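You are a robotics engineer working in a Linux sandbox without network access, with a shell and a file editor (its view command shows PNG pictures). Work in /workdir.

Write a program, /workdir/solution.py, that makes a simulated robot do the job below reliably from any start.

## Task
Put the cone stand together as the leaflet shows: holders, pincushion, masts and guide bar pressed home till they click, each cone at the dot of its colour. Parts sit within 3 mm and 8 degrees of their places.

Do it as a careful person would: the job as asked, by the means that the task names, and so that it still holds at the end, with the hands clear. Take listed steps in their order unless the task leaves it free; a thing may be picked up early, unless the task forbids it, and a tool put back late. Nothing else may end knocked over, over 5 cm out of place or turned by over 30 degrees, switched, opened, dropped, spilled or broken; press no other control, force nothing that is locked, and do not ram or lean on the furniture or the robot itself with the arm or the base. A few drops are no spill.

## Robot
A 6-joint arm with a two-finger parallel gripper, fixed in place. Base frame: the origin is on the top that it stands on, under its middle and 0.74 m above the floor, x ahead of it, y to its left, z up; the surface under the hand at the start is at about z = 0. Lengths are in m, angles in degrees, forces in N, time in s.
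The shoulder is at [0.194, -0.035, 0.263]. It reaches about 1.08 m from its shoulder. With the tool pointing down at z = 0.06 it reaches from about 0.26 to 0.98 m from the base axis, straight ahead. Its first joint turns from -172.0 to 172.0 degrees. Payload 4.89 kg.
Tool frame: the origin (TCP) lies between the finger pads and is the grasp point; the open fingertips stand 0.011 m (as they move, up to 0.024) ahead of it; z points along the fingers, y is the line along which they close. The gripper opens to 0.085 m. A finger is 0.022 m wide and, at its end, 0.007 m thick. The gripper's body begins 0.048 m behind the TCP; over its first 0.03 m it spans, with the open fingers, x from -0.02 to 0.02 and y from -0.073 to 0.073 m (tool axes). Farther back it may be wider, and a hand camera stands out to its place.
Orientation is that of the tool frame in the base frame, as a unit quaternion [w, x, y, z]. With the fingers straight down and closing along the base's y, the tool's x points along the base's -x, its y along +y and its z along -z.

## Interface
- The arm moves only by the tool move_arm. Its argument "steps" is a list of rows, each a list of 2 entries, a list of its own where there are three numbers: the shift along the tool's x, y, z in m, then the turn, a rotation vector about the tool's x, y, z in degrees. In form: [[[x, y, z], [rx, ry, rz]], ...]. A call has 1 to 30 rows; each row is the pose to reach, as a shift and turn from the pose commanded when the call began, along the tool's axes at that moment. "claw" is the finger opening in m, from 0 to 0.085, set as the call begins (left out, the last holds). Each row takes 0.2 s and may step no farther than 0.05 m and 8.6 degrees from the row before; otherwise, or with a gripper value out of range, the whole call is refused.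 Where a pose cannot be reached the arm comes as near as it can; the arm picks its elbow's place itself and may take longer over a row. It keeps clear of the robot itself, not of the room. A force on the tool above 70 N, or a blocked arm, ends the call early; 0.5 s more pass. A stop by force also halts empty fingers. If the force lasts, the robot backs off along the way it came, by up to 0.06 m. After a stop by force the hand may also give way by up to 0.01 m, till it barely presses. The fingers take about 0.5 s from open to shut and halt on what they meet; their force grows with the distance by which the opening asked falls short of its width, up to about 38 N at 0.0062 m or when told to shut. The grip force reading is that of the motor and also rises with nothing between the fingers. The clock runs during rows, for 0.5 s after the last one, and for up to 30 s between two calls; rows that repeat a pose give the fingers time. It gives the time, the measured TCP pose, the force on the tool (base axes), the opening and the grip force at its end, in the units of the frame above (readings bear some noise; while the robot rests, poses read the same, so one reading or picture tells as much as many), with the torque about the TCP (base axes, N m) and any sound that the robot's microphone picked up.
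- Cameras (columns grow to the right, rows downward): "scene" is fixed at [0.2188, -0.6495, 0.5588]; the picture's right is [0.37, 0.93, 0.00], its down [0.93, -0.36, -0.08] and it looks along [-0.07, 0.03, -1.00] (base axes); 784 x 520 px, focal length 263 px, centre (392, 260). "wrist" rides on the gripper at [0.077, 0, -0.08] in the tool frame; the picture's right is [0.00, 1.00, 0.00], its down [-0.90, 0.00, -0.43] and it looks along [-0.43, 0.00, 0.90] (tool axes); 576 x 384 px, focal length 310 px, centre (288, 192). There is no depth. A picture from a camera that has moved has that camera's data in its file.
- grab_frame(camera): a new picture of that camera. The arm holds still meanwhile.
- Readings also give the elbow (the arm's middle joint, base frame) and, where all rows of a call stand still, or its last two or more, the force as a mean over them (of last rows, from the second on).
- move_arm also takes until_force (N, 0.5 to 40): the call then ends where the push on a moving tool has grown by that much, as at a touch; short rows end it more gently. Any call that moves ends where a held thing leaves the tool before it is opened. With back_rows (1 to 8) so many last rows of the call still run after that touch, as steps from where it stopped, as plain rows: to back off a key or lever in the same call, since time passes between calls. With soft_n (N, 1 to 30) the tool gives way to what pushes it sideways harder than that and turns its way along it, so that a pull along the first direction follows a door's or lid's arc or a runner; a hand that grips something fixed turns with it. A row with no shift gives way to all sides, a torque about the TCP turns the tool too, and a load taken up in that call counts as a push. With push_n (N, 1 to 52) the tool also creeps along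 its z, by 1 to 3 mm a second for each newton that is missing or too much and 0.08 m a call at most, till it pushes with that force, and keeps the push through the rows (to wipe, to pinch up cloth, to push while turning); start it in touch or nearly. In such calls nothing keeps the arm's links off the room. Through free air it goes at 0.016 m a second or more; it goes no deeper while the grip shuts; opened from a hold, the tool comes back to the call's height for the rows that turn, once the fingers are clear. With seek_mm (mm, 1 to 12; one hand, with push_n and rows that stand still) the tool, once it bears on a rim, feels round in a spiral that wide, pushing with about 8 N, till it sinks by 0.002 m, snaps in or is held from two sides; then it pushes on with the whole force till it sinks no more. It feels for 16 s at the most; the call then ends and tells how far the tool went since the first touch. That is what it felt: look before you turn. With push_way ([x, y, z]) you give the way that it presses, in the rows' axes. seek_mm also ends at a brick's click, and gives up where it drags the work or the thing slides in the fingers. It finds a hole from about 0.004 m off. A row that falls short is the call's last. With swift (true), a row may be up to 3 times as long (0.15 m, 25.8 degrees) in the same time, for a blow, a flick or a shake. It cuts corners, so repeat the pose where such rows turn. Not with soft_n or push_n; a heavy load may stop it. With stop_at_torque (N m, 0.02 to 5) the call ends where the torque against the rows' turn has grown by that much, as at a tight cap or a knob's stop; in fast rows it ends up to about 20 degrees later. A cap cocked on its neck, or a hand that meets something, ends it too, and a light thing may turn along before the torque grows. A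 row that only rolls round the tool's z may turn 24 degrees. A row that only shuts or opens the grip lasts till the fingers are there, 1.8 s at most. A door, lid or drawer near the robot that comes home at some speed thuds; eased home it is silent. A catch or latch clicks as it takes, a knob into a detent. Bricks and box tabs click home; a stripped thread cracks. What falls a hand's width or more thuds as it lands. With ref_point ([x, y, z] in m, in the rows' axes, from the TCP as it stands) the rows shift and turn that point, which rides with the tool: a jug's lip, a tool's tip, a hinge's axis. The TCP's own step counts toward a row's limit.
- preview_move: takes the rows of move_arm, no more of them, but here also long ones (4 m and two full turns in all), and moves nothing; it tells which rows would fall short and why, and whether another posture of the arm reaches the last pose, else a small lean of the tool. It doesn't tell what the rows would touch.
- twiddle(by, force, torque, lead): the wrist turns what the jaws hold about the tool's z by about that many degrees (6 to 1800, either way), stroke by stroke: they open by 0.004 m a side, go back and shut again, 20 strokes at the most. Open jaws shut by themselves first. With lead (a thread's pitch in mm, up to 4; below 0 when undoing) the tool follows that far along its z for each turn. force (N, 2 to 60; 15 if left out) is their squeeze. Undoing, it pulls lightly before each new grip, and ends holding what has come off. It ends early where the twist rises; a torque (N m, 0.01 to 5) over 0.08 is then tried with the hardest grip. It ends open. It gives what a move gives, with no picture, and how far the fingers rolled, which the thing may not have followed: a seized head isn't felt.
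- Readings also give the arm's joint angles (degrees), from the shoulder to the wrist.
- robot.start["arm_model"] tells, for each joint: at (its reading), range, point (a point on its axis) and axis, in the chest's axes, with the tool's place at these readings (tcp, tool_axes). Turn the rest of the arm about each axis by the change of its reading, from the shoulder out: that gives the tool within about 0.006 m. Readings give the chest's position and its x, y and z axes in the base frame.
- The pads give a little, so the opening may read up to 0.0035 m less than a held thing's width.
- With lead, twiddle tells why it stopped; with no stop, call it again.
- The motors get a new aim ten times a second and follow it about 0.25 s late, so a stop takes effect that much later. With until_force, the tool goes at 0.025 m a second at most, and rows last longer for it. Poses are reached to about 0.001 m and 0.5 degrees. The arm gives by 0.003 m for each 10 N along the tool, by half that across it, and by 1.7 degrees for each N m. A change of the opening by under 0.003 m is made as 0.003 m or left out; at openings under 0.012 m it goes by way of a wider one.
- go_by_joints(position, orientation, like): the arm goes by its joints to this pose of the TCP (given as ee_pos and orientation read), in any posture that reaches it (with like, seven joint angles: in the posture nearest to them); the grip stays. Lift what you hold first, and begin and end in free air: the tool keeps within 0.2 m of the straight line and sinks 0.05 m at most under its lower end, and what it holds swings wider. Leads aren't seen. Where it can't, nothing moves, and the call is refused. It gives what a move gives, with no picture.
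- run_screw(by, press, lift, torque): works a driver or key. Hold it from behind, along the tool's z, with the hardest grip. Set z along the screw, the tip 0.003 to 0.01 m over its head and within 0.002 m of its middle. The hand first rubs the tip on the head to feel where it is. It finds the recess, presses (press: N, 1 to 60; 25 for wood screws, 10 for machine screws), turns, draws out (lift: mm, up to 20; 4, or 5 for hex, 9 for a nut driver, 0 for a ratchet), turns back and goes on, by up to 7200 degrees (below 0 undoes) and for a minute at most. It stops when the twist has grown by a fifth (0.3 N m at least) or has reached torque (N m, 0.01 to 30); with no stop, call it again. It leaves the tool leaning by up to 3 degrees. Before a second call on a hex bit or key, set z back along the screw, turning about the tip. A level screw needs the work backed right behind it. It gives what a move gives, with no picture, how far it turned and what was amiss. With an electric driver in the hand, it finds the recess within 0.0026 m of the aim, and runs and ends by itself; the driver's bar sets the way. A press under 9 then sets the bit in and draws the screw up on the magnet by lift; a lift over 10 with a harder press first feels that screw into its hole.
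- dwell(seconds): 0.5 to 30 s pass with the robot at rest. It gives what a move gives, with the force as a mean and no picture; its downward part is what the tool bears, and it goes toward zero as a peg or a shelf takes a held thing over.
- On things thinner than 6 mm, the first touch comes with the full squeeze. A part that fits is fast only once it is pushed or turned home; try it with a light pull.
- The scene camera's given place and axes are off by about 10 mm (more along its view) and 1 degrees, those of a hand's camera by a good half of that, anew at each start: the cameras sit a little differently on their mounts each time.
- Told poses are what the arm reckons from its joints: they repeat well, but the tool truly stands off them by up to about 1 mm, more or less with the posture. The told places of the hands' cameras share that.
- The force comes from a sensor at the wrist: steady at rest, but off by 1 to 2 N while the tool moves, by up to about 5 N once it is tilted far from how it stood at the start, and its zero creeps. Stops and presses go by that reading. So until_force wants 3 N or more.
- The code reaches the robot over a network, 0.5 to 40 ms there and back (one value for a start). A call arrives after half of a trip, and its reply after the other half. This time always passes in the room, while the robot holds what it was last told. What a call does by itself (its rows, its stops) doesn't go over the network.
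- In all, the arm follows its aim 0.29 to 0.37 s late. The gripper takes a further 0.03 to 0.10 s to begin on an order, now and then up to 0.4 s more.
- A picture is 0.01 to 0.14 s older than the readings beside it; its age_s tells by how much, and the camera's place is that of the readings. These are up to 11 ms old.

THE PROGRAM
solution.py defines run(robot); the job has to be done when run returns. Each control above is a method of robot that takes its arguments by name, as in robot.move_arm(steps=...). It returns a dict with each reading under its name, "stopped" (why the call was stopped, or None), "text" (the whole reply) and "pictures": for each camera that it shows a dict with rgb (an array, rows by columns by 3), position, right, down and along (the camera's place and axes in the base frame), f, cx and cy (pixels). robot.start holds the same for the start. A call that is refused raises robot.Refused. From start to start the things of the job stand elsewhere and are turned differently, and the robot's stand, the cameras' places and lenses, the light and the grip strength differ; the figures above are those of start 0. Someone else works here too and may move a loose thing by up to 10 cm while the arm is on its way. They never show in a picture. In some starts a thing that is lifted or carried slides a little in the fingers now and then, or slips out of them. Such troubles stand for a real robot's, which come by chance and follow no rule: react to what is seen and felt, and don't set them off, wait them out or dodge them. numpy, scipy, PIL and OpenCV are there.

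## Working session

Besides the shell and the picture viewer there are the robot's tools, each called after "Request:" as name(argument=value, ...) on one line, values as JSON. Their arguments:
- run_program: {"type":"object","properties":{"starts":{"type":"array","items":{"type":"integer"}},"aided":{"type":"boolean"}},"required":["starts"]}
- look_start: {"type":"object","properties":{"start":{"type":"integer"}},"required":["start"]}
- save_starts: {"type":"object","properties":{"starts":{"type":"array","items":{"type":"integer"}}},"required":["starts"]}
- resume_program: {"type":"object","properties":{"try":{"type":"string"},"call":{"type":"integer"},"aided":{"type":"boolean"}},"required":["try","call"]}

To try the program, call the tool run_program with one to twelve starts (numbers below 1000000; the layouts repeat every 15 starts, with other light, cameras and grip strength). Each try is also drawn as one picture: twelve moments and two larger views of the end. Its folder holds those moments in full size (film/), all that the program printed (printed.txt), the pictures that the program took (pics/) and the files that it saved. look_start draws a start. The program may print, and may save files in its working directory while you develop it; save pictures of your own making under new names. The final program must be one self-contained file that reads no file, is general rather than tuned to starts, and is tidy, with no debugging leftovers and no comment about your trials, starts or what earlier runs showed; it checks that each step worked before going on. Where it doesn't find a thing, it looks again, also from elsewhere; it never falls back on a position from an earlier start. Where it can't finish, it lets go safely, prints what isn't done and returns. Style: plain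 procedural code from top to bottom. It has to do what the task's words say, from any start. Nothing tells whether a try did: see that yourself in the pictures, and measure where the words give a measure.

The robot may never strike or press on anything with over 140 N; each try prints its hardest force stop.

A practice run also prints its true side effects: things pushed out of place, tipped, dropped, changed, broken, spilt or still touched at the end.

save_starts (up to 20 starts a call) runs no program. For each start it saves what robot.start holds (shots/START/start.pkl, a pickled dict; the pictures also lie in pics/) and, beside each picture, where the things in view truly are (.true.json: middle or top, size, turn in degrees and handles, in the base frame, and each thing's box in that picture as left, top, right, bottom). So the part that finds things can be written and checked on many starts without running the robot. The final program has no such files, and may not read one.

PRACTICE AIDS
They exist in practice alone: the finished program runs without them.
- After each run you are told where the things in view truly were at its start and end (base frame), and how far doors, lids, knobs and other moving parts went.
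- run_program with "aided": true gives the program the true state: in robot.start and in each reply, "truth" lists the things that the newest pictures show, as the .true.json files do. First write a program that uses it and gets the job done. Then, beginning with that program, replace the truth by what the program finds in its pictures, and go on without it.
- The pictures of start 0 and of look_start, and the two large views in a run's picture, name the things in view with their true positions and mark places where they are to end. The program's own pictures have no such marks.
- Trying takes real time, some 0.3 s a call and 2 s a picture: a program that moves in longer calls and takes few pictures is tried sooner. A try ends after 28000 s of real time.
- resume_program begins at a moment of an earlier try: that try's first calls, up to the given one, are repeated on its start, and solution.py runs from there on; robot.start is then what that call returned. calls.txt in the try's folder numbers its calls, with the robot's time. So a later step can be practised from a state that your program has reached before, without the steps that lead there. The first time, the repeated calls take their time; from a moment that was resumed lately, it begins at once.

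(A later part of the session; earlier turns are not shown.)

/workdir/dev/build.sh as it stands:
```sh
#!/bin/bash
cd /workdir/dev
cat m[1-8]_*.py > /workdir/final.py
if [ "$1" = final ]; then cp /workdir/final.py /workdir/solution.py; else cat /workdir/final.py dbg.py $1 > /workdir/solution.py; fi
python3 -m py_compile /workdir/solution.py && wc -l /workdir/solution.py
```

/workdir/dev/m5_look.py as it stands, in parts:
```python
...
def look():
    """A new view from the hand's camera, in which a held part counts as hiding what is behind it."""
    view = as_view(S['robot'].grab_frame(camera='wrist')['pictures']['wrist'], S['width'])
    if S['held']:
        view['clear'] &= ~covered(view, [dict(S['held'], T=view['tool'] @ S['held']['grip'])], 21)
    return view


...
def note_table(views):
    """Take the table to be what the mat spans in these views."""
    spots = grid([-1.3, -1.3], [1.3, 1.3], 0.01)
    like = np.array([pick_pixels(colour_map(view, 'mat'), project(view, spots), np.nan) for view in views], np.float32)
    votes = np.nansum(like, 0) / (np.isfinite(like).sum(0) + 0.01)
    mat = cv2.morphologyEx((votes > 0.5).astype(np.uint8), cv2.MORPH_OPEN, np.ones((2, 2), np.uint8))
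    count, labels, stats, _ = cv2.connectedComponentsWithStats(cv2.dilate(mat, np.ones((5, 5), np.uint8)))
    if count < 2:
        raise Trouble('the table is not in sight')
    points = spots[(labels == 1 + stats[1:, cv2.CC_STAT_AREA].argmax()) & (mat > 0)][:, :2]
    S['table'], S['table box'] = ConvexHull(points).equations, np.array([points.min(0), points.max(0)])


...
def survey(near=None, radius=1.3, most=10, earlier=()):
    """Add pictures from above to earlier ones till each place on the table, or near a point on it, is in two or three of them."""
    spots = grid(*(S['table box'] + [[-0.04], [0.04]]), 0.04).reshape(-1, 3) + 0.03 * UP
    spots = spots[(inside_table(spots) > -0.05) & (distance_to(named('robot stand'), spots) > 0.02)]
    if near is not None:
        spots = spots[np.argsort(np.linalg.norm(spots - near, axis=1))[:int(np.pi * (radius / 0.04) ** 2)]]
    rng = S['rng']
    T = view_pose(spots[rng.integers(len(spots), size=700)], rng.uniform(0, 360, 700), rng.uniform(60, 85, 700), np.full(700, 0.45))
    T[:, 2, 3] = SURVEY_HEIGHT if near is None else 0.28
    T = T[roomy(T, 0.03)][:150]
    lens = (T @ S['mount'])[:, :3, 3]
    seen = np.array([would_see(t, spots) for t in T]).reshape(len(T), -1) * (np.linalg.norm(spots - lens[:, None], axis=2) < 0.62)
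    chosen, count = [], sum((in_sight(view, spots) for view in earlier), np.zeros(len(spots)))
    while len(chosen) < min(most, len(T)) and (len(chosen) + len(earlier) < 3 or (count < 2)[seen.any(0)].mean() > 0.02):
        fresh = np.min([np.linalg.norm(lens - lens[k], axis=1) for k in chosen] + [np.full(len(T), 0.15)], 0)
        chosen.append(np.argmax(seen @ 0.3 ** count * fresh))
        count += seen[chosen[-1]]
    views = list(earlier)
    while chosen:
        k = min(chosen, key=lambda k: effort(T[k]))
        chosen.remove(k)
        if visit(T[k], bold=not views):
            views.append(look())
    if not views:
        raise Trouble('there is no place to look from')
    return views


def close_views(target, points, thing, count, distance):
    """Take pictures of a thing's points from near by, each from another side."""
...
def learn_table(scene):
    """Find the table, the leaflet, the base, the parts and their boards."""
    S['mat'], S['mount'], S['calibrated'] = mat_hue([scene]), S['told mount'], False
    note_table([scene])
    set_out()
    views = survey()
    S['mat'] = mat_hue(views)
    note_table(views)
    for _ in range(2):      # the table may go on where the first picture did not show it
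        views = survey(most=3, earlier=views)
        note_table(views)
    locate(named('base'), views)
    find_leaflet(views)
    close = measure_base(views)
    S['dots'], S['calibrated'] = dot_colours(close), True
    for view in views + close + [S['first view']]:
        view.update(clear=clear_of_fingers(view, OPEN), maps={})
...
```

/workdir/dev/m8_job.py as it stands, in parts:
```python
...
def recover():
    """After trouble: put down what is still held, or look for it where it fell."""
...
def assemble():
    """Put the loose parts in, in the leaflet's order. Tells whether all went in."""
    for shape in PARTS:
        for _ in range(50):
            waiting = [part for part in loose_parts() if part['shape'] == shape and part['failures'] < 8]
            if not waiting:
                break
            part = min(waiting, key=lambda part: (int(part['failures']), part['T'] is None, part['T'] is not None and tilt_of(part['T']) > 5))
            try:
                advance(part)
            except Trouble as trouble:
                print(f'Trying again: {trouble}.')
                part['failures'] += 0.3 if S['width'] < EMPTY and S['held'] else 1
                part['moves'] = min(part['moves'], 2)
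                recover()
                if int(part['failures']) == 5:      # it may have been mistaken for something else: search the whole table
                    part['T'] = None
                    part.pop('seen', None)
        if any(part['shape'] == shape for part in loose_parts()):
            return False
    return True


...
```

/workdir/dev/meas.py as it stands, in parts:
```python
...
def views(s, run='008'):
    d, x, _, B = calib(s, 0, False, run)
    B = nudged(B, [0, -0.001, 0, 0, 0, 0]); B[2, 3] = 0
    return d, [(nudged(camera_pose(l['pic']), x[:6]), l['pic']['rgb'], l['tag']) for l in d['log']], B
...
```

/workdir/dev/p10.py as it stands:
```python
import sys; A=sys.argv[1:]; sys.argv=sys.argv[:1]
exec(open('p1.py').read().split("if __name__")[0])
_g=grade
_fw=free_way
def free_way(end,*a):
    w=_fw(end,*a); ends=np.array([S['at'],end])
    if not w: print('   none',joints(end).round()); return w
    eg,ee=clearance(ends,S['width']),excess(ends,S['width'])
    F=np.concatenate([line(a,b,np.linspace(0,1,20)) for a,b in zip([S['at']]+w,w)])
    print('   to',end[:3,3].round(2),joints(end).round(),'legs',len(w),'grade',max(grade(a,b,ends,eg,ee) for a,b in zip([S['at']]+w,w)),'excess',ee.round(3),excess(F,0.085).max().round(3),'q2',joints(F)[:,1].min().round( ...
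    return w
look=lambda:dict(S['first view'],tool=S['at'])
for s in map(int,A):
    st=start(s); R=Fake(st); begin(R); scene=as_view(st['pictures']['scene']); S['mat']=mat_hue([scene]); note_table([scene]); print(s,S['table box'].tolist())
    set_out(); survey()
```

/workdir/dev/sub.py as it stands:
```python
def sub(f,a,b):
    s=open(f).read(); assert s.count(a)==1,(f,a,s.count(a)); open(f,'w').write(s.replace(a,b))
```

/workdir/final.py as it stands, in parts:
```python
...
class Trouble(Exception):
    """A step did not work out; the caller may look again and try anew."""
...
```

View /workdir/runs/038_start61/pics/000_scene.png

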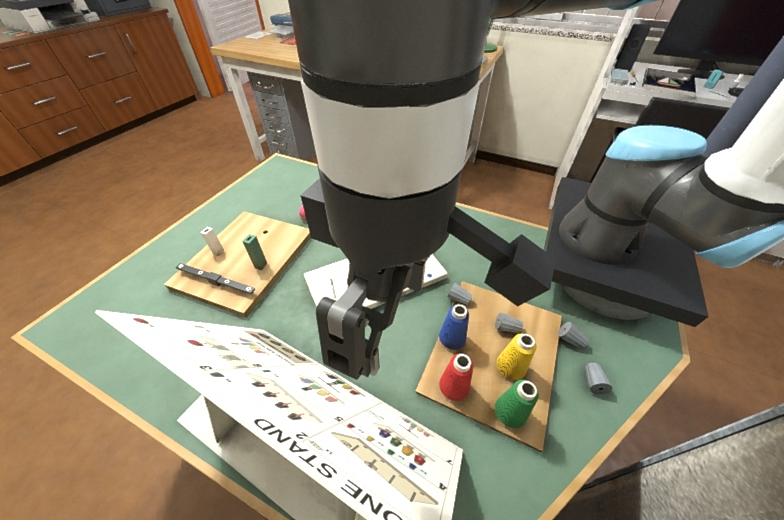

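```bash
cd /workdir/dev; cat m4_vision.py
```

```text
# ---------------------------------------------------------------- pictures
# A pixel's hue is its warmth, its red against green and its lightness, on a log scale and counted from the table mat's.
# A colour is one or more boxes of such hues.

HUE = np.array([[0.55, 0.28, -0.83], [0.83, -1.38, 0.55], [1 / 3, 1 / 3, 1 / 3]], np.float32)
COLOURS = {'mat': [((-0.08, 0.04), (-0.04, 0.04), (-0.8, 0.35))],
           'wood': [((0.28, 0.5), (0.14, 0.25), (-0.8, 0.7))],
           'brown': [((0.3, 0.75), (0.29, 0.5), (-1.2, 0.3)), ((0.25, 0.7), (0.2, 0.5), (-1.3, -0.4))],
           'grey': [((-0.15, 0.06), (0.17, 0.28), (-1.0, 0.33))],
           'white': [((0, 0.13), (0.15, 0.26), (0.2, 1.2))],
           'pale': [((0.03, 0.22), (0.16, 0.27), (-0.35, 1.2))],
           'black': [((-0.25, 0.05), (0.17, 0.3), (-2, 0.3)), ((-0.25, 0.22), (0.17, 0.3), (-2, -0.7))],
           'red': [((0.36, 0.75), (0.85, 1.4), (-1.6, -0.2))],
           'yellow': [((0.8, 1.5), (-0.5, -0.1), (-1.2, 0.5))],
           'green': [((-0.2, 0.15), (-0.8, -0.42), (-1.5, -0.1))],
           'blue': [((-0.95, -0.45), (0.15, 0.42), (-1.5, 0))],
           'pink': [((0.1, 0.31), (0.75, 1.1), (-0.9, 0.45))],
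           'dark green': [((-0.2, 0.3), (-0.3, -0.11), (-1.2, 0.5)), ((-0.05, 0.33), (-0.3, 0.06), (-1.2, -0.45))]}


def hue_of(rgb):
    hue = np.log(rgb + 4) @ HUE.T - S['mat']
    hue[..., 0] += 0.2 * np.minimum(hue[..., 2] + 0.1, 0)       # shade is warmer than light
    return hue


def likeness(hue, colour):
    """How well hues fit a colour, from 0 to 1."""
    best = 0
    for box in COLOURS[colour]:
        off = sum((np.maximum(np.maximum(low - hue[..., k], hue[..., k] - high), 0) / soft) ** 2
                  for k, ((low, high), soft) in enumerate(zip(box, (0.06, 0.05, 0.15))))
        best = np.maximum(best, np.exp(-off))
    return best


def mat_hue(views):
    """The hue of the green mat, which fills much of these views, as their camera renders it."""
    hues = np.vstack([(np.log(cv2.GaussianBlur(view['rgb'], (0, 0), 1.5)[::5, ::5] + 4) @ HUE.T).reshape(-1, 3) for view in views])
    inside = (hues[:, 1] < -0.1) & (hues[:, 2] > 3.7)
    for _ in range(4):
        if not inside.any():
            raise Trouble('the table is not in sight')
        inside = (np.abs(hues - np.median(hues[inside], 0)) < [0.08, 0.06, 0.6]).all(1)
    return np.median(hues[inside], 0)


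def colour_map(view, colour):
    """The likeness of a view's pixels to a colour; NaN where the fingers hide the view."""
    if colour not in view['maps']:
        like = likeness(hue_of(cv2.GaussianBlur(view['rgb'], (0, 0), 0.8)), colour)
        view['maps'][colour] = np.where(view['clear'], like, np.nan).astype(np.float16)
    return view['maps'][colour]


def camera_pose(picture):
    """The camera's pose as told: x to the picture's right, y down, z along its view."""
    axes = np.array([picture['right'], picture['down'], picture['along']], float).T
    return pose(picture['position'], Rotation.from_matrix(axes).as_matrix())


def camera(view):
    return view['tool'] @ S['mount']


def pixels(view, seen):
    """Where points, given in the camera's axes, fall in the picture."""
    return seen[..., :2] / np.maximum(seen[..., 2:], 1e-3) * view['f'] + view['centre']


def project(view, points):
    return pixels(view, apply(inverse(camera(view)), points))


def pick_pixels(image, uv, outside):
    u, v = np.moveaxis(np.rint(uv).astype(int), -1, 0)
    height, width = image.shape
    return np.where((u > 1) & (v > 1) & (u < width - 2) & (v < height - 2), image[v.clip(0, height - 1), u.clip(0, width - 1)], outside)


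def clear_of_fingers(view, opening):
    """The pixels of a picture of the hand's camera that the fingers leave free."""
    clear = np.ones(view['rgb'].shape[:2], np.uint8)
    tip, y = fingertip(opening), opening / 2

    def rim(half_width, inner, outer, z):
        return list(itertools.product((-half_width, half_width), (inner, outer), [z]))

    pad = rim(0.011, y - 0.0005, y + 0.008, tip) + rim(0.011, y - 0.0005, y + 0.008, tip - 0.038)
    finger = rim(0.008, y + 0.005, y + 0.015, tip - 0.014) + rim(0.014, y + 0.003, y + 0.024, tip - 0.036)
    links = rim(0.018, y + 0.003, y + 0.02, tip - 0.04) + rim(0.018, 0.008, 0.072, -0.062)
    for side, points in itertools.product((1, -1), (pad, finger, links)):
        uv = pixels(view, apply(inverse(S['mount']), np.array(points) * [1, side, 1]))
        cv2.fillConvexPoly(clear, cv2.convexHull(np.rint(uv).astype(np.int32)), 0)
    return cv2.erode(clear, np.ones((5, 5) if S['calibrated'] else (25, 25), np.uint8)) > 0


def as_view(picture, opening=None):
    """A picture with the tool's pose that it was taken from; no opening is given where it shows no fingers."""
    view = dict(rgb=np.asarray(picture['rgb'], np.float32), f=picture['f'], centre=np.array([picture['cx'], picture['cy']]) - 0.5,
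                tool=camera_pose(picture) @ inverse(S['told mount']), maps={})
    view['clear'] = np.ones(view['rgb'].shape[:2], bool) if opening is None else clear_of_fingers(view, opening)
    return view


def behind(eye, points, shape, T, but=None):
    """Which points a shape hides from the eye; its solid number `but` does not count."""
    hidden = np.zeros(len(points), bool)
    _, centre, radius = bounds(shape)
    eye, points = apply(inverse(T), eye), apply(inverse(T), points)
    rays = points - eye
    if not len(points) or np.linalg.norm(np.cross(unit(rays), centre - eye), axis=1).min() > radius:
        return hidden
    for k, (_, planes, _) in enumerate(hulls(shape)):
        if planes is not None and k != but:
            rate = rays @ planes[:, :3].T + 1e-12
            share = -(planes[:, :3] @ eye + planes[:, 3]) / rate
            enter, leave = np.where(rate < 0, share, 0).max(1), np.where(rate > 0, share, 9).min(1)
            hidden |= (enter < leave) & ((1 - enter) * np.linalg.norm(rays, axis=1) > 0.001)
    return hidden


def in_sight(view, points, thing=None):
    """Which points lie in the picture, hidden neither by the fingers nor by another thing."""
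    seen = pick_pixels(view['clear'], project(view, points), False)
    for other in others(thing):
        if 'board' not in other['shape'] and not (other['shape'] == 'base' and points[:, 2].min() < 0.05):
            seen[seen] = ~behind(camera(view)[:3, 3], points[seen], other['shape'], other['T'])
    return seen


def outline(view, thing, T, wanted, most=120):
    """For each wanted solid of a thing at pose T: its colour, and points and outward normals along its edge in the view."""
    to_camera = inverse(camera(view)) @ T
    eye = inverse(to_camera)[:3, 3]
    for number, (points, _, colour) in enumerate(hulls(thing['shape'])):
        seen = apply(to_camera, points)
        if colour == 'tenon':       # it shows only on a part that lies
            colour = hulls(thing['shape'])[0][2] if T[2, 2] < 0.8 else None
        if colour is None or ('marks' if colour in MARKS else 'solids') not in wanted or seen[:, 2].min() < 0.02:
            continue
        uv = pixels(view, seen)
        ring = cv2.convexHull(uv.astype(np.float32), returnPoints=False)[:, 0]
        ring = np.r_[ring, ring[0]]
        along = np.r_[0, np.cumsum(np.linalg.norm(np.diff(uv[ring], axis=0), axis=1))]
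        count = int(np.clip(along[-1] / (2 if colour in MARKS else 4), 4, most))
        at = (np.arange(count) + 0.5) * along[-1] / count
        k = np.clip(np.searchsorted(along, at) - 1, 0, len(ring) - 2)
        share = ((at - along[k]) / (along[k + 1] - along[k] + 1e-9))[:, None]
        edge = points[ring[k]] * (1 - share) + points[ring[k + 1]] * share
        normals = unit(uv[ring[k + 1]] - uv[ring[k]])[:, ::-1] * [1, -1]
        free = ~behind(eye, edge, thing['shape'], np.eye(4), number)
        if free.any():
            yield thing.get('colour') if colour == 'thread' else colour, edge[free], normals[free]


def edges(view, thing, reach, wanted):
    """Look across a thing's outline, this many pixels each way, for its edge in the picture.

    Gives the outline's points and normals, the pixels of the edge, how sure each is, and how far off it lies."""
    found = [np.zeros((0, 9))]
    for colour, points, normals in outline(view, thing, thing['T'], wanted):
        seen = in_sight(view, apply(thing['T'], points), thing)
        points, normals = points[seen], normals[seen]
        if not len(points):
            continue
        uv = project(view, apply(thing['T'], points))
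        steps = np.arange(-2 * reach - 4, 2 * reach + 5) / 2
        across = uv[:, None] + normals[:, None] * steps[:, None]
        along = (normals[:, ::-1] * [1, -1])[:, None]
        rgb = sum(cv2.remap(view['rgb'], (across + along * s).astype(np.float32), None, cv2.INTER_LINEAR, borderMode=cv2.BORDER_REPLICATE)
                  for s in (-1, 0, 1)) / 3
        slope = np.linalg.norm(rgb[:, 6:-2] - rgb[:, 2:-6], axis=2)
        inner, outer = rgb[:, :-8], rgb[:, 8:]
        if colour in MARKS:
            change = np.log((outer.min(2) + 10) / (inner.min(2) + 10)) * (2 if colour == 'dark' else -2)
        else:
            change = likeness(hue_of(inner), colour) - 0.7 * likeness(hue_of(outer), colour)
        sure = change.clip(0.05, 1) * np.minimum(slope / (0.12 * (inner + outer).mean(2) + 8), 1) * pick_pixels(view['clear'], across[:, 4:-4], 0)
        peak = (slope[:, 1:-1] >= slope[:, :-2]) & (slope[:, 1:-1] > slope[:, 2:])
        k = (peak * (sure * slope ** 0.3 * np.exp(-0.7 * (steps[4:-4] / reach) ** 2))[:, 1:-1]).argmax(1) + 1
        rows = np.arange(len(k))
        before, top, after = slope[rows, k - 1], slope[rows, k], slope[rows, k + 1]
        off = steps[4:-4][k] + 0.25 * ((after - before) / np.maximum(2 * top - before - after, 1e-3)).clip(-1, 1)
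        found.append(np.c_[points, normals, uv + normals * off[:, None], sure[rows, k] * peak[rows, k - 1], off])
    found = np.vstack(found)
    return found[:, :3], found[:, 3:5], found[:, 5:7], found[:, 7], found[:, 8]


def support(thing, views, wanted=('solids', 'marks')):
    """The share of a thing's outline that the views bear out; what is hidden counts a little against it."""
    sure, off = np.concatenate([edges(view, thing, 3, wanted)[3:] for view in views], 1)
    whole = sum(len(points) for view in views for _, points, _ in outline(view, thing, thing['T'], wanted))
    return (sure * np.exp(-(off / 1.5) ** 2)).sum() / (0.7 * len(sure) + 0.3 * whole + 10)


def fit(thing, views, reaches, slack, axes=np.eye(3), wanted=('solids', 'marks')):
    """Move a thing till its outline lies on the edges in the views.

    slack tells how far it may be off: shifts in mm, then turns in degrees, along the axes. Six more numbers free the camera's mount too."""
    slack = np.array(slack) * np.resize(np.repeat([0.001, np.pi / 180], 3), len(slack))
    frame, mount = pose(middle(thing), axes), S['mount']
    local = inverse(frame) @ thing['T']
    x = np.zeros(len(slack))

    def poses(x):
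        return nudged(frame, x[:6]) @ local, nudged(mount, x[6:]) if len(x) > 6 else mount

    def misfit(x):
        T, lens = poses(x)
        return np.concatenate([((pixels(view, apply(inverse(view['tool'] @ lens) @ T, points)) - uv) * normals).sum(1)
                               for view, (points, normals, uv, _, _) in zip(views, found)])

    for reach in reaches:
        found = [edges(view, thing, reach, wanted) for view in views]
        sure = np.concatenate([f[3] for f in found])
        slopes = np.stack([misfit(x + 1e-5 * e) - misfit(x) for e in np.eye(len(x))], 1) / 1e-5
        for _ in range(4):
            miss = misfit(x)
            weighted = slopes * (0.2 * sure / (1 + (miss * 3.5 / reach) ** 2) ** 2)[:, None]
            x = x - np.linalg.solve(weighted.T @ slopes + np.diag(slack ** -2.), weighted.T @ miss + x / slack ** 2)
        thing['T'], S['mount'] = poses(x)


def grain_of(shape):
    """The step of a search for this shape."""
    return 0.012 if shape not in PARTS else 0.005 if shape == 'cone' else 0.003


def grid(low, high, step):
    return np.stack(np.meshgrid(np.arange(low[0], high[0] + 1e-6, step), np.arange(low[1], high[1] + 1e-6, step), [0.]), -1)[:, :, 0]


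def covered(view, things, spread):
    """The pixels of a view that these things cover, and a rim around them."""
    mask = np.zeros(view['clear'].shape, np.uint8)
    for thing in things:
        for points, planes, _ in hulls(thing['shape']):
            seen = apply(inverse(camera(view)) @ thing['T'], points)
            if planes is not None and seen[:, 2].min() > 0.02:
                cv2.fillConvexPoly(mask, cv2.convexHull(np.rint(pixels(view, seen)).astype(np.int32)), 1)
    return cv2.dilate(mask, np.ones((spread, spread), np.uint8)) > 0


def likely_spots(thing, views, count, near=None, radius=1.3):
    """Places where the views agree on a patch of the thing's colour and about its size."""
    shape = thing['shape']
    colours = [thing.get('colour') or SHAPES[shape][0][3]] + ['brown'] * (shape == 'pincushion')
    step = 1.5 * grain_of(shape)
    width = np.sort(np.ptp(hulls(shape)[0][0], axis=0))[1]
    margin = 0.05 + width / 2
    low, high = (S['table box'] if near is None else near[:2] + [[-radius], [radius]]) + [[-margin], [margin]]
    spots = grid(low, high, step)
    heights = {round(apply(resting(shape, turn('x', a) @ turn('y', b)), bounds(shape)[1])[2], 2) for a, b in RESTS[shape]}
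    known = [other for other in others(thing) if 'board' not in other['shape'] and (other['shape'] != 'base' or near is None)]
    maps = [np.where(covered(view, known, 3), np.nan, np.max([colour_map(view, c) for c in colours], 0)) for view in views]
    peaks = []
    for height in heights:
        points = spots + UP * (height + 0.006 * (shape in PARTS))
        like = np.array([pick_pixels(image, project(view, points), np.nan) for view, image in zip(views, maps)], np.float32)
        votes = np.nansum(like, 0) / (np.isfinite(like).sum(0) + 0.4).astype(np.float32)
        votes = cv2.GaussianBlur(votes, (0, 0), 0.25 * width / step) - 0.8 * cv2.GaussianBlur(votes, (0, 0), (1.2 * width + 0.01) / step)
        top = (votes == cv2.dilate(votes, np.ones((5, 5)))) & (votes > 0.04) & (inside_table(points) > -margin)
        peaks += list(zip(votes[top], points[top]))
    chosen = []
    for _, point in sorted(peaks, key=lambda peak: -peak[0]):
        taken = any(distance_to(other, point) < 0.002 for other in others(thing) if (other['shape'] in PARTS) == (shape in PARTS))
        too_far = near is not None and np.linalg.norm(point[:2] - near[:2]) > radius
        if not taken and not too_far and all(np.linalg.norm(point[:2] - p[:2]) > 3 * grain_of(shape) for p in chosen):
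            chosen.append(point)
        if len(chosen) == count:
            break
    return chosen


def guesses(thing, views, spot):
    """Try the thing's rests in all headings around a spot; the best of each rest as (score, pose)."""
    shape = thing['shape']
    grain, radius = grain_of(shape), bounds(shape)[2]
    span = grain * (3 if shape in PARTS else 12 if shape == 'leaflet' else 5)
    around = grid([-span, -span], [span, span], grain).reshape(-1, 3)
    shifts = np.vstack([around + UP * lift for lift in ((0, 0.008, 0.02) if shape in PARTS else [0])])
    best = []
    for about_x, about_y in RESTS[shape]:
        upright = about_x % 180 == 0 and about_y % 180 == 0
        sweep = 1 if upright and is_round(shape) else 180 if upright else 360
        tried = []
        for yaw in np.arange(0, sweep, np.degrees(1.8 * grain / radius)):
            T = shifted(resting(shape, turn('z', yaw) @ turn('x', about_x) @ turn('y', about_y)), spot * [1, 1, 0])
            total, count = np.zeros(len(shifts)), np.zeros(len(shifts))
            for view in views:
                to_camera = inverse(camera(view))
                for colour, points, normals in outline(view, thing, T, ['solids'], 28):
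                    seen = apply(to_camera @ T, points) + (shifts @ to_camera[:3, :3].T)[:, None]
                    uv, probe = pixels(view, seen), normals * grain * view['f'] / seen[..., 2:]
                    like = colour_map(view, colour)
                    step = pick_pixels(like, uv - probe, np.nan).astype(np.float32) - pick_pixels(like, uv + probe, np.nan)
                    weight = 0.4 if colour == 'pale' and shape == 'cone' else 1
                    total, count = total + weight * np.nansum(step, 1), count + weight * np.isfinite(step).sum(1)
            score = total / (count + (12 if shape in PARTS else 80))
            tried.append((score.max(), yaw, shifted(T, shifts[score.argmax()])))
        tried.sort(key=lambda t: -t[0])
        best += tried[:1] + [t for t in tried if abs((t[1] - tried[0][1] + 180) % 360 - 180) > 60][:1]
    return [(score, T) for score, _, T in best]


def tilt_of(T):
    return angle(T[:3, 2], UP)


def leans(part):
    """Whether a part is tilted as it could only be by leaning on something."""
    return all(abs(tilt_of(part['T']) - sum(rest)) > 5 for rest in [(0, 0)] + STEADY[part['shape']])


def settle(thing, views, reaches=(8, 5, 3, 2)):
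    """Fit a thing that rests on the table; one that is nearly upright is taken to be upright."""
    if thing['shape'] in PARTS:
        fit(thing, views, reaches, [10, 10, 4, 8, 8, 15])
        if tilt_of(thing['T']) > 5:
            return
        frame = pose(middle(thing))
        thing['T'] = frame @ pose([0, 0, 0], swing(thing['T'][:3, 2], UP)) @ inverse(frame) @ thing['T']
        fit(thing, views, reaches[-2:], [5, 5, 3, 0.01, 0.01, 10])
    else:
        fit(thing, views, reaches, [20, 20, 0.1, 0.01, 0.01, 8], wanted=['solids'])


def plausible(thing, views):
    """Whether a large thing stands on the table, with no bare mat showing through it."""
    points = apply(thing['T'], skin(thing['shape'], 0.04))
    inner = 0.8 * points + 0.2 * middle(thing)
    like = np.array([pick_pixels(colour_map(view, 'mat'), project(view, inner), np.nan) for view in views], np.float32)
    return np.nansum(like) < 0.12 * np.isfinite(like).sum() and inside_table(points[points[:, 2] < 0.03]).min(initial=0) > -0.08


def locate(thing, views, near=None, radius=1.3, count=4):
    """Search the views for a thing, anywhere on the table or near a place. Sets its best pose and gives that pose's support."""
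    tried, last = [], thing['T']
    for spot in likely_spots(thing, views, count, near, radius):
        if thing['shape'] in PARTS:
            good = [view for view in views if in_sight(view, spot[None], thing)[0]]
            good = sorted(good, key=lambda view: np.linalg.norm(camera(view)[:3, 3] - spot))[:4]
        else:
            good = sorted(views, key=lambda view: angle(apply(inverse(camera(view)), spot), UP))[:9]
        if good:
            tried += [(score, T, good) for score, T in guesses(thing, good, spot)]
    tried.sort(key=lambda t: -t[0])
    tried = [t for t in tried[:6] if t[0] > 0.55 * tried[0][0]]
    if thing['shape'] in PARTS:     # it may be where it was, or have fallen into a seat there
        tried += [(0, T, views) for T in [last] + seats_below(thing) if T is not None]
    best = (0.3 if thing['shape'] in PARTS else 0.1, None)
    for score, T, good in tried:
        thing['T'] = T
        settle(thing, good, (6, 4, 3, 2) if thing['shape'] in PARTS else (14, 10, 8))
        merit = support(thing, good) - 0.04 * leans(thing) if thing['shape'] in PARTS else score
        clash = any(distance_to(other, middle(thing)) < 0 for other in others(thing)) and seat_under(thing) is None
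        if merit > best[0] and not clash and (thing['shape'] in PARTS or plausible(thing, good)):
            best = (merit, thing['T'])
    thing['T'] = best[1]
    return 0 if best[1] is None else best[0]
```

```bash
cd /workdir/dev; cat > sl.py <<'E'
import glob,re,numpy as np,sys
num=lambda s:np.array([float(x) for x in s.split()])
n=0
for f in sorted(glob.glob('/workdir/runs/*/log.txt')):
    if int(f.split('/')[3][:3])<int(sys.argv[1]): continue
    L=open(f).read().split('\n'); n+=1
    for i,l in enumerate(L):
        if 'held thing left' in l:
            p=num(re.search(r'\} \[([^\]]*)\]',l).group(1))
            m=re.search(r'the (.*) slipped',L[i+1])
            if not m: continue
            name=m.group(1)
            b=[x for x in L[:i] if 'study ->' in x][-1]; b0=re.search(r'at \[([^\]]*)\] tilt (\d+)',b)
            a=[x for x in L[i:] if 'study ->' in x or 'cannot be found' in x][:1]
            a0=a and re.search(r'at \[([^\]]*)\] tilt (\d+)',a[0])
            print(f.split('/')[3][:3],'%-11s'%name,'t%3s'%b0.group(2),'at',p.round(2),'went %.2f'%np.linalg.norm((p-num(b0.group(1)))[:2]),'rolled %.2f t%s'%(np.linalg.norm((p-num(a0.group(1)))[:2]),a0.group(2)) if a0 else 'LOST')
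print(n)
E
python3 sl.py 0
```

```text
012 holder      t  0 at [ 0.3  -0.83  0.16] went 0.00 rolled 0.13 t0
012 holder      t 98 at [ 0.45 -0.54  0.2 ] went 0.29 rolled 0.32 t0
013 holder      t  0 at [ 0.3  -0.7   0.19] went 0.00 rolled 0.08 t102
013 holder      t100 at [ 0.53 -0.37  0.11] went 0.22 rolled 0.52 t98
013 holder      t  0 at [ 0.53 -0.06  0.19] went 0.00 rolled 0.08 t99
013 holder      t 99 at [ 0.55 -0.1   0.06] went 0.04 rolled 0.03 t101
013 holder      t  0 at [ 0.53 -0.06  0.2 ] went 0.00 rolled 0.06 t102
013 upper mast  t 90 at [ 0.52 -0.13  0.07] went 0.06 rolled 0.02 t90
016 pincushion  t116 at [ 0.5  -0.21  0.16] went 0.06 rolled 0.10 t95
016 yellow cone t  0 at [ 0.24 -0.8   0.25] went 0.01 rolled 0.01 t0
016 guide bar   t  0 at [ 0.23 -0.33  0.15] went 0.15 rolled 0.10 t89
016 holder      t109 at [ 0.5  -0.6   0.05] went 0.01 rolled 0.05 t102
016 blue cone   t  0 at [ 0.22 -0.62  0.2 ] went 0.10 rolled 0.06 t0
017 red cone    t  0 at [ 0.16 -0.72  0.2 ] went 0.00 rolled 0.01 t0
017 holder      t  0 at [ 0.36 -0.43  0.2 ] went 0.15 rolled 0.06 t0
017 holder      t100 at [ 0.39 -0.62  0.2 ] went 0.06 rolled 0.04 t0
017 holder      t 99 at [ 0.33 -0.75  0.16] went 0.00 rolled 0.03 t180
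017 holder      t100 at [ 0.53 -0.26  0.2 ] went 0.04 rolled 0.01 t99
017 pincushion  t116 at [ 0.53 -0.17  0.2 ] went 0.02 rolled 0.03 t95
017 pincushion  t  0 at [ 0.43 -0.22  0.2 ] went 0.05 rolled 0.07 t156
017 green cone  t  0 at [ 0.13 -0.83  0.23] went 0.00 rolled 0.07 t95
017 red cone    t  0 at [ 0.24 -0.57  0.2 ] went 0.17 rolled 0.00 t0
020 holder      t  0 at [ 0.53 -0.32  0.2 ] went 0.00 rolled 0.14 t99
020 holder      t  0 at [0.52 0.13 0.2 ] went 0.14 rolled 0.09 t100
020 holder      t101 at [ 0.51 -0.33  0.08] went 0.24 rolled 0.09 t98
020 holder      t  0 at [ 0.32 -0.34  0.2 ] went 0.19 rolled 0.03 t98
020 holder      t 98 at [ 0.44 -0.31  0.16] went 0.11 rolled 0.07 t180
020 holder      t  0 at [ 0.14 -0.57  0.37] went 0.00 rolled 0.58 t0
020 holder      t  0 at [ 0.52 -0.69  0.34] went 0.00 rolled 0.62 t0
029 red cone    t  0 at [ 0.16 -0.74  0.19] went 0.00 rolled 0.00 t0
029 guide bar   t  0 at [ 0.47 -0.51  0.16] went 0.47 rolled 0.10 t179
029 guide bar   t179 at [ 0.47 -0.55  0.08] went 0.00 rolled 0.00 t179
029 holder      t101 at [ 0.53 -0.37  0.07] went 0.40 rolled 0.10 t99
029 green cone  t  0 at [ 0.52 -0.23  0.2 ] went 0.00 rolled 0.12 t95
029 pincushion  t  0 at [0.79 0.11 0.09] went 0.00 rolled 0.00 t0
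029 yellow cone t 95 at [ 0.53 -0.25  0.16] went 0.04 rolled 0.12 t95
038 holder      t  0 at [ 0.3  -0.7   0.17] went 0.00 rolled 0.00 t0
038 blue cone   t  0 at [ 0.31 -0.59  0.2 ] went 0.15 rolled 0.03 t95
038 holder      t100 at [ 0.49 -0.6   0.05] went 0.01 rolled 0.02 t100
038 holder      t 84 at [ 0.53 -0.32  0.1 ] went 0.60 rolled 0.26 t100
038 red cone    t  0 at [ 0.16 -0.72  0.16] went 0.00 rolled 0.05 t0
038 holder      t 85 at [ 0.29 -0.88  0.06] went 0.01 rolled 0.01 t83
038 blue cone   t  0 at [ 0.24 -0.72  0.2 ] went 0.00 rolled 0.01 t0
038 green cone  t100 at [ 0.09 -0.92  0.16] went 0.01 LOST
78
```

```bash
cd /workdir/dev; f(){ grep -B$3 -A$4 -E "$2" ../runs/038_start$1/log.txt | sed -E "s/ +/ /g" | cut -c1-190; }; f 75 "missed" 7 8; echo; f 69 "slipped round" 14 32 | grep -v "{'claw"
```

```text
 53 165 study -> holder at [ 0.359 -0.7 0.03 ] tilt 0 err [-0.5 -0.8 -0.9] tilt 0.0/0
 53 165 take holder tool tilt 0 at [ 0. 0. 12.] open 0.049 gap 13.7 excess 0 q [-77. 52. 75. 127. 90. -58.]
 54 169 . {'claw': 0.049} [ 0.3305 -0.6919 0.1243] F [-0.7 0.1 0.9] w 0.0491
 57 174 . {'until_force': 6.0} [ 0.3602 -0.7 0.0437] F [-0.4 0.1 0.7] w 0.0491
 58 175 . {'claw': 0.0345} [ 0.3602 -0.7 0.0436] F [-0.3 0.6 0.6] w 0.034
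 59 176 . {'claw': 0.0} [ 0.3602 -0.7 0.0436] F [-0.2 0.3 0.7] w 0.0
 60 178 . {'claw': 0.049} [ 0.3602 -0.7 0.0435] F [-0.3 0.2 0.8] w 0.0496
 61 180 TROUBLE in take the fingers missed the holder
 61 180 recover 
 61 180 advance ==== holder (failures 0)
 62 181 . {'claw': 0.085} [ 0.3604 -0.6994 0.1138] F [-0.6 -0.3 -0.2] w 0.0853
 66 189 study -> holder at [ 0.359 -0.832 0.03 ] tilt 0 err [-0.6 -1.1 -0.7] tilt 0.0/0
 66 189 take holder tool tilt 0 at [ 0. 0. 12.] open 0.049 gap 21.1 excess 0 q [-79. 71. 37. 108. 90. 25.]
 67 192 . {'claw': 0.049} [ 0.3607 -0.8027 0.1259] F [-0.2 0.4 -0.3] w 0.0491
 70 197 . {'until_force': 6.0} [ 0.3587 -0.832 0.0438] F [-0.5 0.4 0.3] w 0.0491
 71 198 . {'claw': 0.0345} [ 0.3587 -0.8323 0.0439] F [-1.1 -0.3 0.9] w 0.0344

 353 757 advance ==== guide bar (failures 0)
 358 766 study -> guide bar at [ 0.194 -0.131 0.023] tilt 0 err [ 0.4 0. -1.1] tilt 0.0/0 yaw 0.1
 358 766 take guide bar tool tilt 30 at [69. 2. 12.] open 0.021 gap 9.5 excess 0 q [-46. 9. 155. 138. 105. 62.]
 362 780 . {'until_force': 6.0} [ 0.2223 -0.0669 0.0508] F [-0.8 -0.8 0.3] w 0.0208
 365 783 put_in guide bar
 367 788 check_grip shift [-0.5 -0. -1.6] turn [-0.5 0. -0.2] support 0.54 at [ 0.155 -0.495 0.24 ] tilt 1 err [-1.2 0. -0.3] tilt 0.6/4 yaw 0.3
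 367 788 base_stayed -> True at [ 0.204 -0.491 0.042] tilt 0 err [ 0.7 0.4 -0.4] tilt 0.0/0 yaw 0.5 xy [ 203.694 -490.6067]
 368 792 line_up -> home [ 0.1591 -0.4251 0.2236] tilt 31
 369 794 . {'until_force': 4.0} [ 0.1587 -0.4252 0.2367] F [-1.5 0. 0.9] w 0.0149 stopped in row 8: touch
 370 802 . {'push_n': 3.0, 'seek_mm': 4.0} [ 0.1617 -0.4233 0.2221] F [-1.8 -0.8 1.5] w 0.0059 the tool went since the first touch: [0.0029, 0.0019, -0.0144] stopped in row 3: it sank and be
 370 802 TROUBLE in put_in the guide bar slipped round in the fingers
 370 802 recover 
 370 802 put_down_by_touch guide bar
 372 812 . {'until_force': 4.0} [ 0.4703 -0.4104 0.0326] F [ 0. -0.4 0.3] w 0.0059 stopped in row 29: touch
 374 815 survey (array([ 0.4703, -0.4104, 0. ]), 0.16, 4)
 381 832 base_stayed -> True at [ 0.203 -0.491 0.042] tilt 0 err [ 0.3 -0.1 -0.4] tilt 0.0/0 yaw 0.5 xy [ 203.3394 -491.0862]
 386 848 study -> guide bar at [ 0.515 -0.466 0.009] tilt 90 err [-0.3 0.1 -0.2] tilt 90.1/90 yaw -0.1
 386 848 advance ==== guide bar (failures 1)
 390 857 study -> guide bar at [ 0.514 -0.466 0.008] tilt 81 err [-1. -0.3 -1.2] tilt 81.4/90 yaw -0.2
 390 857 take guide bar tool tilt 22 at [-68. 1. 15.] open 0.021 gap 9.3 excess 0 q [-55. 44. 91. 114. 96. 8.]
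 394 870 . {'until_force': 6.0} [ 0.4788 -0.418 0.0331] F [ 0. -0.7 0.4] w 0.0216
 397 874 put_in guide bar
 400 883 check_grip shift [0. 0. 0.] turn [ 0. -0. 0.] support 0.14 at [ 0.156 -0.495 0.237] tilt 0 err [-0.1 -0.5 -0.2] tilt 0.4/0 yaw -0.5
 400 883 base_stayed -> True at [ 0.203 -0.491 0.042] tilt 0 err [ 0.3 -0.1 -0.4] tilt 0.0/0 yaw 0.5 xy [ 203.3394 -491.0862]
 401 885 line_up -> home [ 0.174 -0.4335 0.2076] tilt 90
 402 889 . {'until_force': 4.0} [ 0.1735 -0.4334 0.2095] F [-2.1 -0.7 1.8] w 0.0059 stopped in row 15: touch
 403 889 check_grip shift [0. 0. 0.] turn [ 0. -0. 0.] support 0.16 at [ 0.155 -0.495 0.199] tilt 0 err [-0.7 -0.4 -0.2] tilt 0.2/0 yaw -0.5
 406 893 in_place -> guide bar True support 0.12 at [ 0.156 -0.496 0.197] tilt 0 err [-0.4 -0.7 -1.9] tilt 0.0/0 yaw -0.5
 406 893 press guide bar
 411 910 . {'until_force': 4.0} [ 0.1557 -0.4958 0.2403] F [-0.3 0.1 2.1] w 0.0 stopped in row 14: touch
 412 912 . {'push_n': 10.0} [ 0.1558 -0.4963 0.2401] F [-0.4 1. 10.2] w 0.0
 413 913 . {'push_n': 17.0} [ 0.1557 -0.496 0.2393] F [-0.5 0.9 16. ] w 0.0 heard: snap
 414 915 put_in -> done
 414 915 check_base 
 422 937 base_stayed -> True at [ 0.203 -0.491 0.042] tilt 0 err [ 0.4 0.1 -0.4] tilt 0.0/0 yaw 0.5 xy [ 203.3623 -490.8636]
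 422 937 in_place -> red cone True support 0.74 at [ 0.235 -0.592 0.071] tilt 0 err [ 0.1 0.2 -0.4] tilt 0.0/0
```

```bash
cd /workdir/dev; python3 - <<'E'
from sub import sub
sub('m5_look.py','''"""Take the table to be what the mat spans in these views."""''','''"""Take the table to be what the robot's foot and the mat in these views span."""''')
sub('m5_look.py',"argmax()) & (mat > 0)][:, :2]","argmax()) & (mat > 0) | (np.linalg.norm(spots, axis=2) < 0.08)][:, :2]")
sub('m5_look.py',".reshape(len(T), -1)",".reshape(len(T), len(spots))")
sub('m5_look.py','''            views.append(look())
    if not views:
        raise Trouble('there is no place to look from')
    return views


def close''','''            views.append(look())
    return views or [look()]


def close''')
sub('m5_look.py','for _ in range(2):      # the table may','for _ in range(3):      # the table may')
sub('m8_job.py','''        except Trouble as trouble:
            print(f'Trying again: {trouble}.')
    with''','''        except (Trouble, ValueError, TypeError, LookupError) as trouble:
            print(f'Trying again: {trouble}.')
            recover()
    with''')
E
python3 p10.py 61 | cut -c1-150; ./build.sh
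```

```text
61 [[-0.07999999999999896, -0.119999999999999], [1.0500000000000023, 0.6600000000000017]]
   to [0.33 0.35 0.36] [ 33.  -8. 110. 101.  87.  79.] legs 1 grade 0 excess [0.077 0.   ] 0.077 q2 -8.0
   to [0.5  0.48 0.36] [ 31.  18.  82. 102.  78.  95.] legs 1 grade 0 excess [0. 0.] 0.0 q2 -8.0
   to [0.65 0.3  0.36] [12. 27. 67. 83. 81. 39.] legs 1 grade 0 excess [0. 0.] 0.0 q2 18.0
   to [0.81 0.1  0.36] [-5. 39. 49. 83. 82. 57.] legs 1 grade 0 excess [0. 0.] 0.0 q2 27.0
   to [0.77 0.42 0.36] [22. 51. 28. 80. 91. 52.] legs 1 grade 0 excess [0. 0.] 0.0 q2 39.0
   to [0.76 0.4  0.36] [ 20.  47.  37.  83.  88. -91.] legs 1 grade 0 excess [0. 0.] 0.0 q2 47.0
   to [ 0.6  -0.    0.36] [ -9.   6.  98. 105. 102. -98.] legs 1 grade 0 excess [0. 0.] 0.0 q2 6.0
   to [0.48 0.08 0.36] [   4.  -10.  115.  110.  110. -104.] legs 1 grade 0 excess [0. 0.] 0.0 q2 -10.0
   to [0.44 0.24 0.36] [  8.  -1. 102.  86.  78.  38.] legs 1 grade 0 excess [0. 0.] 0.0 q2 -10.0
   to [0.88 0.2  0.36] [  3.  39.  57. 115.  83. 161.] legs 1 grade 0 excess [0. 0.] 0.0 q2 -1.0
1795 /workdir/solution.py
```

Request:
save_starts(starts=[76,86,91,101,106,116,77,78,79,80,81,82,83,84,85,87,88,89,90,92])

```text
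shots/76: start.pkl, pics/000_scene.true.json, pics/000_wrist.true.json
shots/86: start.pkl, pics/000_scene.true.json, pics/000_wrist.true.json
shots/91: start.pkl, pics/000_scene.true.json, pics/000_wrist.true.json
shots/101: start.pkl, pics/000_scene.true.json, pics/000_wrist.true.json
shots/106: start.pkl, pics/000_scene.true.json, pics/000_wrist.true.json
shots/116: start.pkl, pics/000_scene.true.json, pics/000_wrist.true.json
shots/77: start.pkl, pics/000_scene.true.json, pics/000_wrist.true.json
shots/78: start.pkl, pics/000_scene.true.json, pics/000_wrist.true.json
shots/79: start.pkl, pics/000_scene.true.json, pics/000_wrist.true.json
shots/80: start.pkl, pics/000_scene.true.json, pics/000_wrist.true.json
shots/81: start.pkl, pics/000_scene.true.json, pics/000_wrist.true.json
shots/82: start.pkl, pics/000_scene.true.json, pics/000_wrist.true.json
shots/83: start.pkl, pics/000_scene.true.json, pics/000_wrist.true.json
shots/84: start.pkl, pics/000_scene.true.json, pics/000_wrist.true.json
shots/85: start.pkl, pics/000_scene.true.json, pics/000_wrist.true.json
shots/87: start.pkl, pics/000_scene.true.json, pics/000_wrist.true.json
shots/88: start.pkl, pics/000_scene.true.json, pics/000_wrist.true.json
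shots/89: start.pkl, pics/000_scene.true.json, pics/000_wrist.true.json
shots/90: start.pkl, pics/000_scene.true.json, pics/000_wrist.true.json
shots/92: start.pkl, pics/000_scene.true.json, pics/000_wrist.true.json
```

```bash
cd /workdir/dev; python3 p10.py 76 86 91 101 106 116 77 78 79 80 81 82 83 84 85 87 88 89 90 92 2>&1 | grep -v "grade 0" | sed -E 's/(\.[0-9]{2})[0-9]{5,}/\1/g' | cut -c1-150
```

```text
76 [[-0.11, -0.11], [1.07, 0.61]]
86 [[-0.11, -0.10], [1.03, 0.63]]
91 [[-0.11, -0.11], [1.07, 0.66]]
101 [[-0.12, -0.11], [1.02, 0.65]]
106 [[-0.10, -0.10], [1.03, 0.63]]
116 [[-0.09, -0.10], [1.09, 0.67]]
77 [[-0.08, -1.03], [0.67, 0.09]]
78 [[-0.07, -1.08], [0.67, 0.07]]
79 [[-0.07, -1.02], [0.67, 0.09]]
80 [[-0.08, -1.08], [0.69, 0.07]]
81 [[-0.08, -1.00], [0.72, 0.13]]
82 [[-0.10, -1.09], [0.68, 0.11]]
83 [[-0.07, -1.03], [0.66, 0.09]]
84 [[-0.08, -1.03], [0.65, 0.07]]
85 [[-0.07, -1.05], [0.68, 0.07]]
87 [[-0.08, -1.07], [0.52, 0.09]]
   to [ 0.07 -0.68  0.36] [-93.  26.  73. 100. 110. -93.] legs 1 grade 2 excess [0.156 0.   ] 0.156 q2 26.0
88 [[-0.09, -1.03], [0.63, 0.10]]
89 [[-0.09, -1.06], [0.68, 0.11]]
90 [[-0.07, -1.06], [0.61, 0.08]]
92 [[-0.07, -1.06], [0.69, 0.09]]
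```

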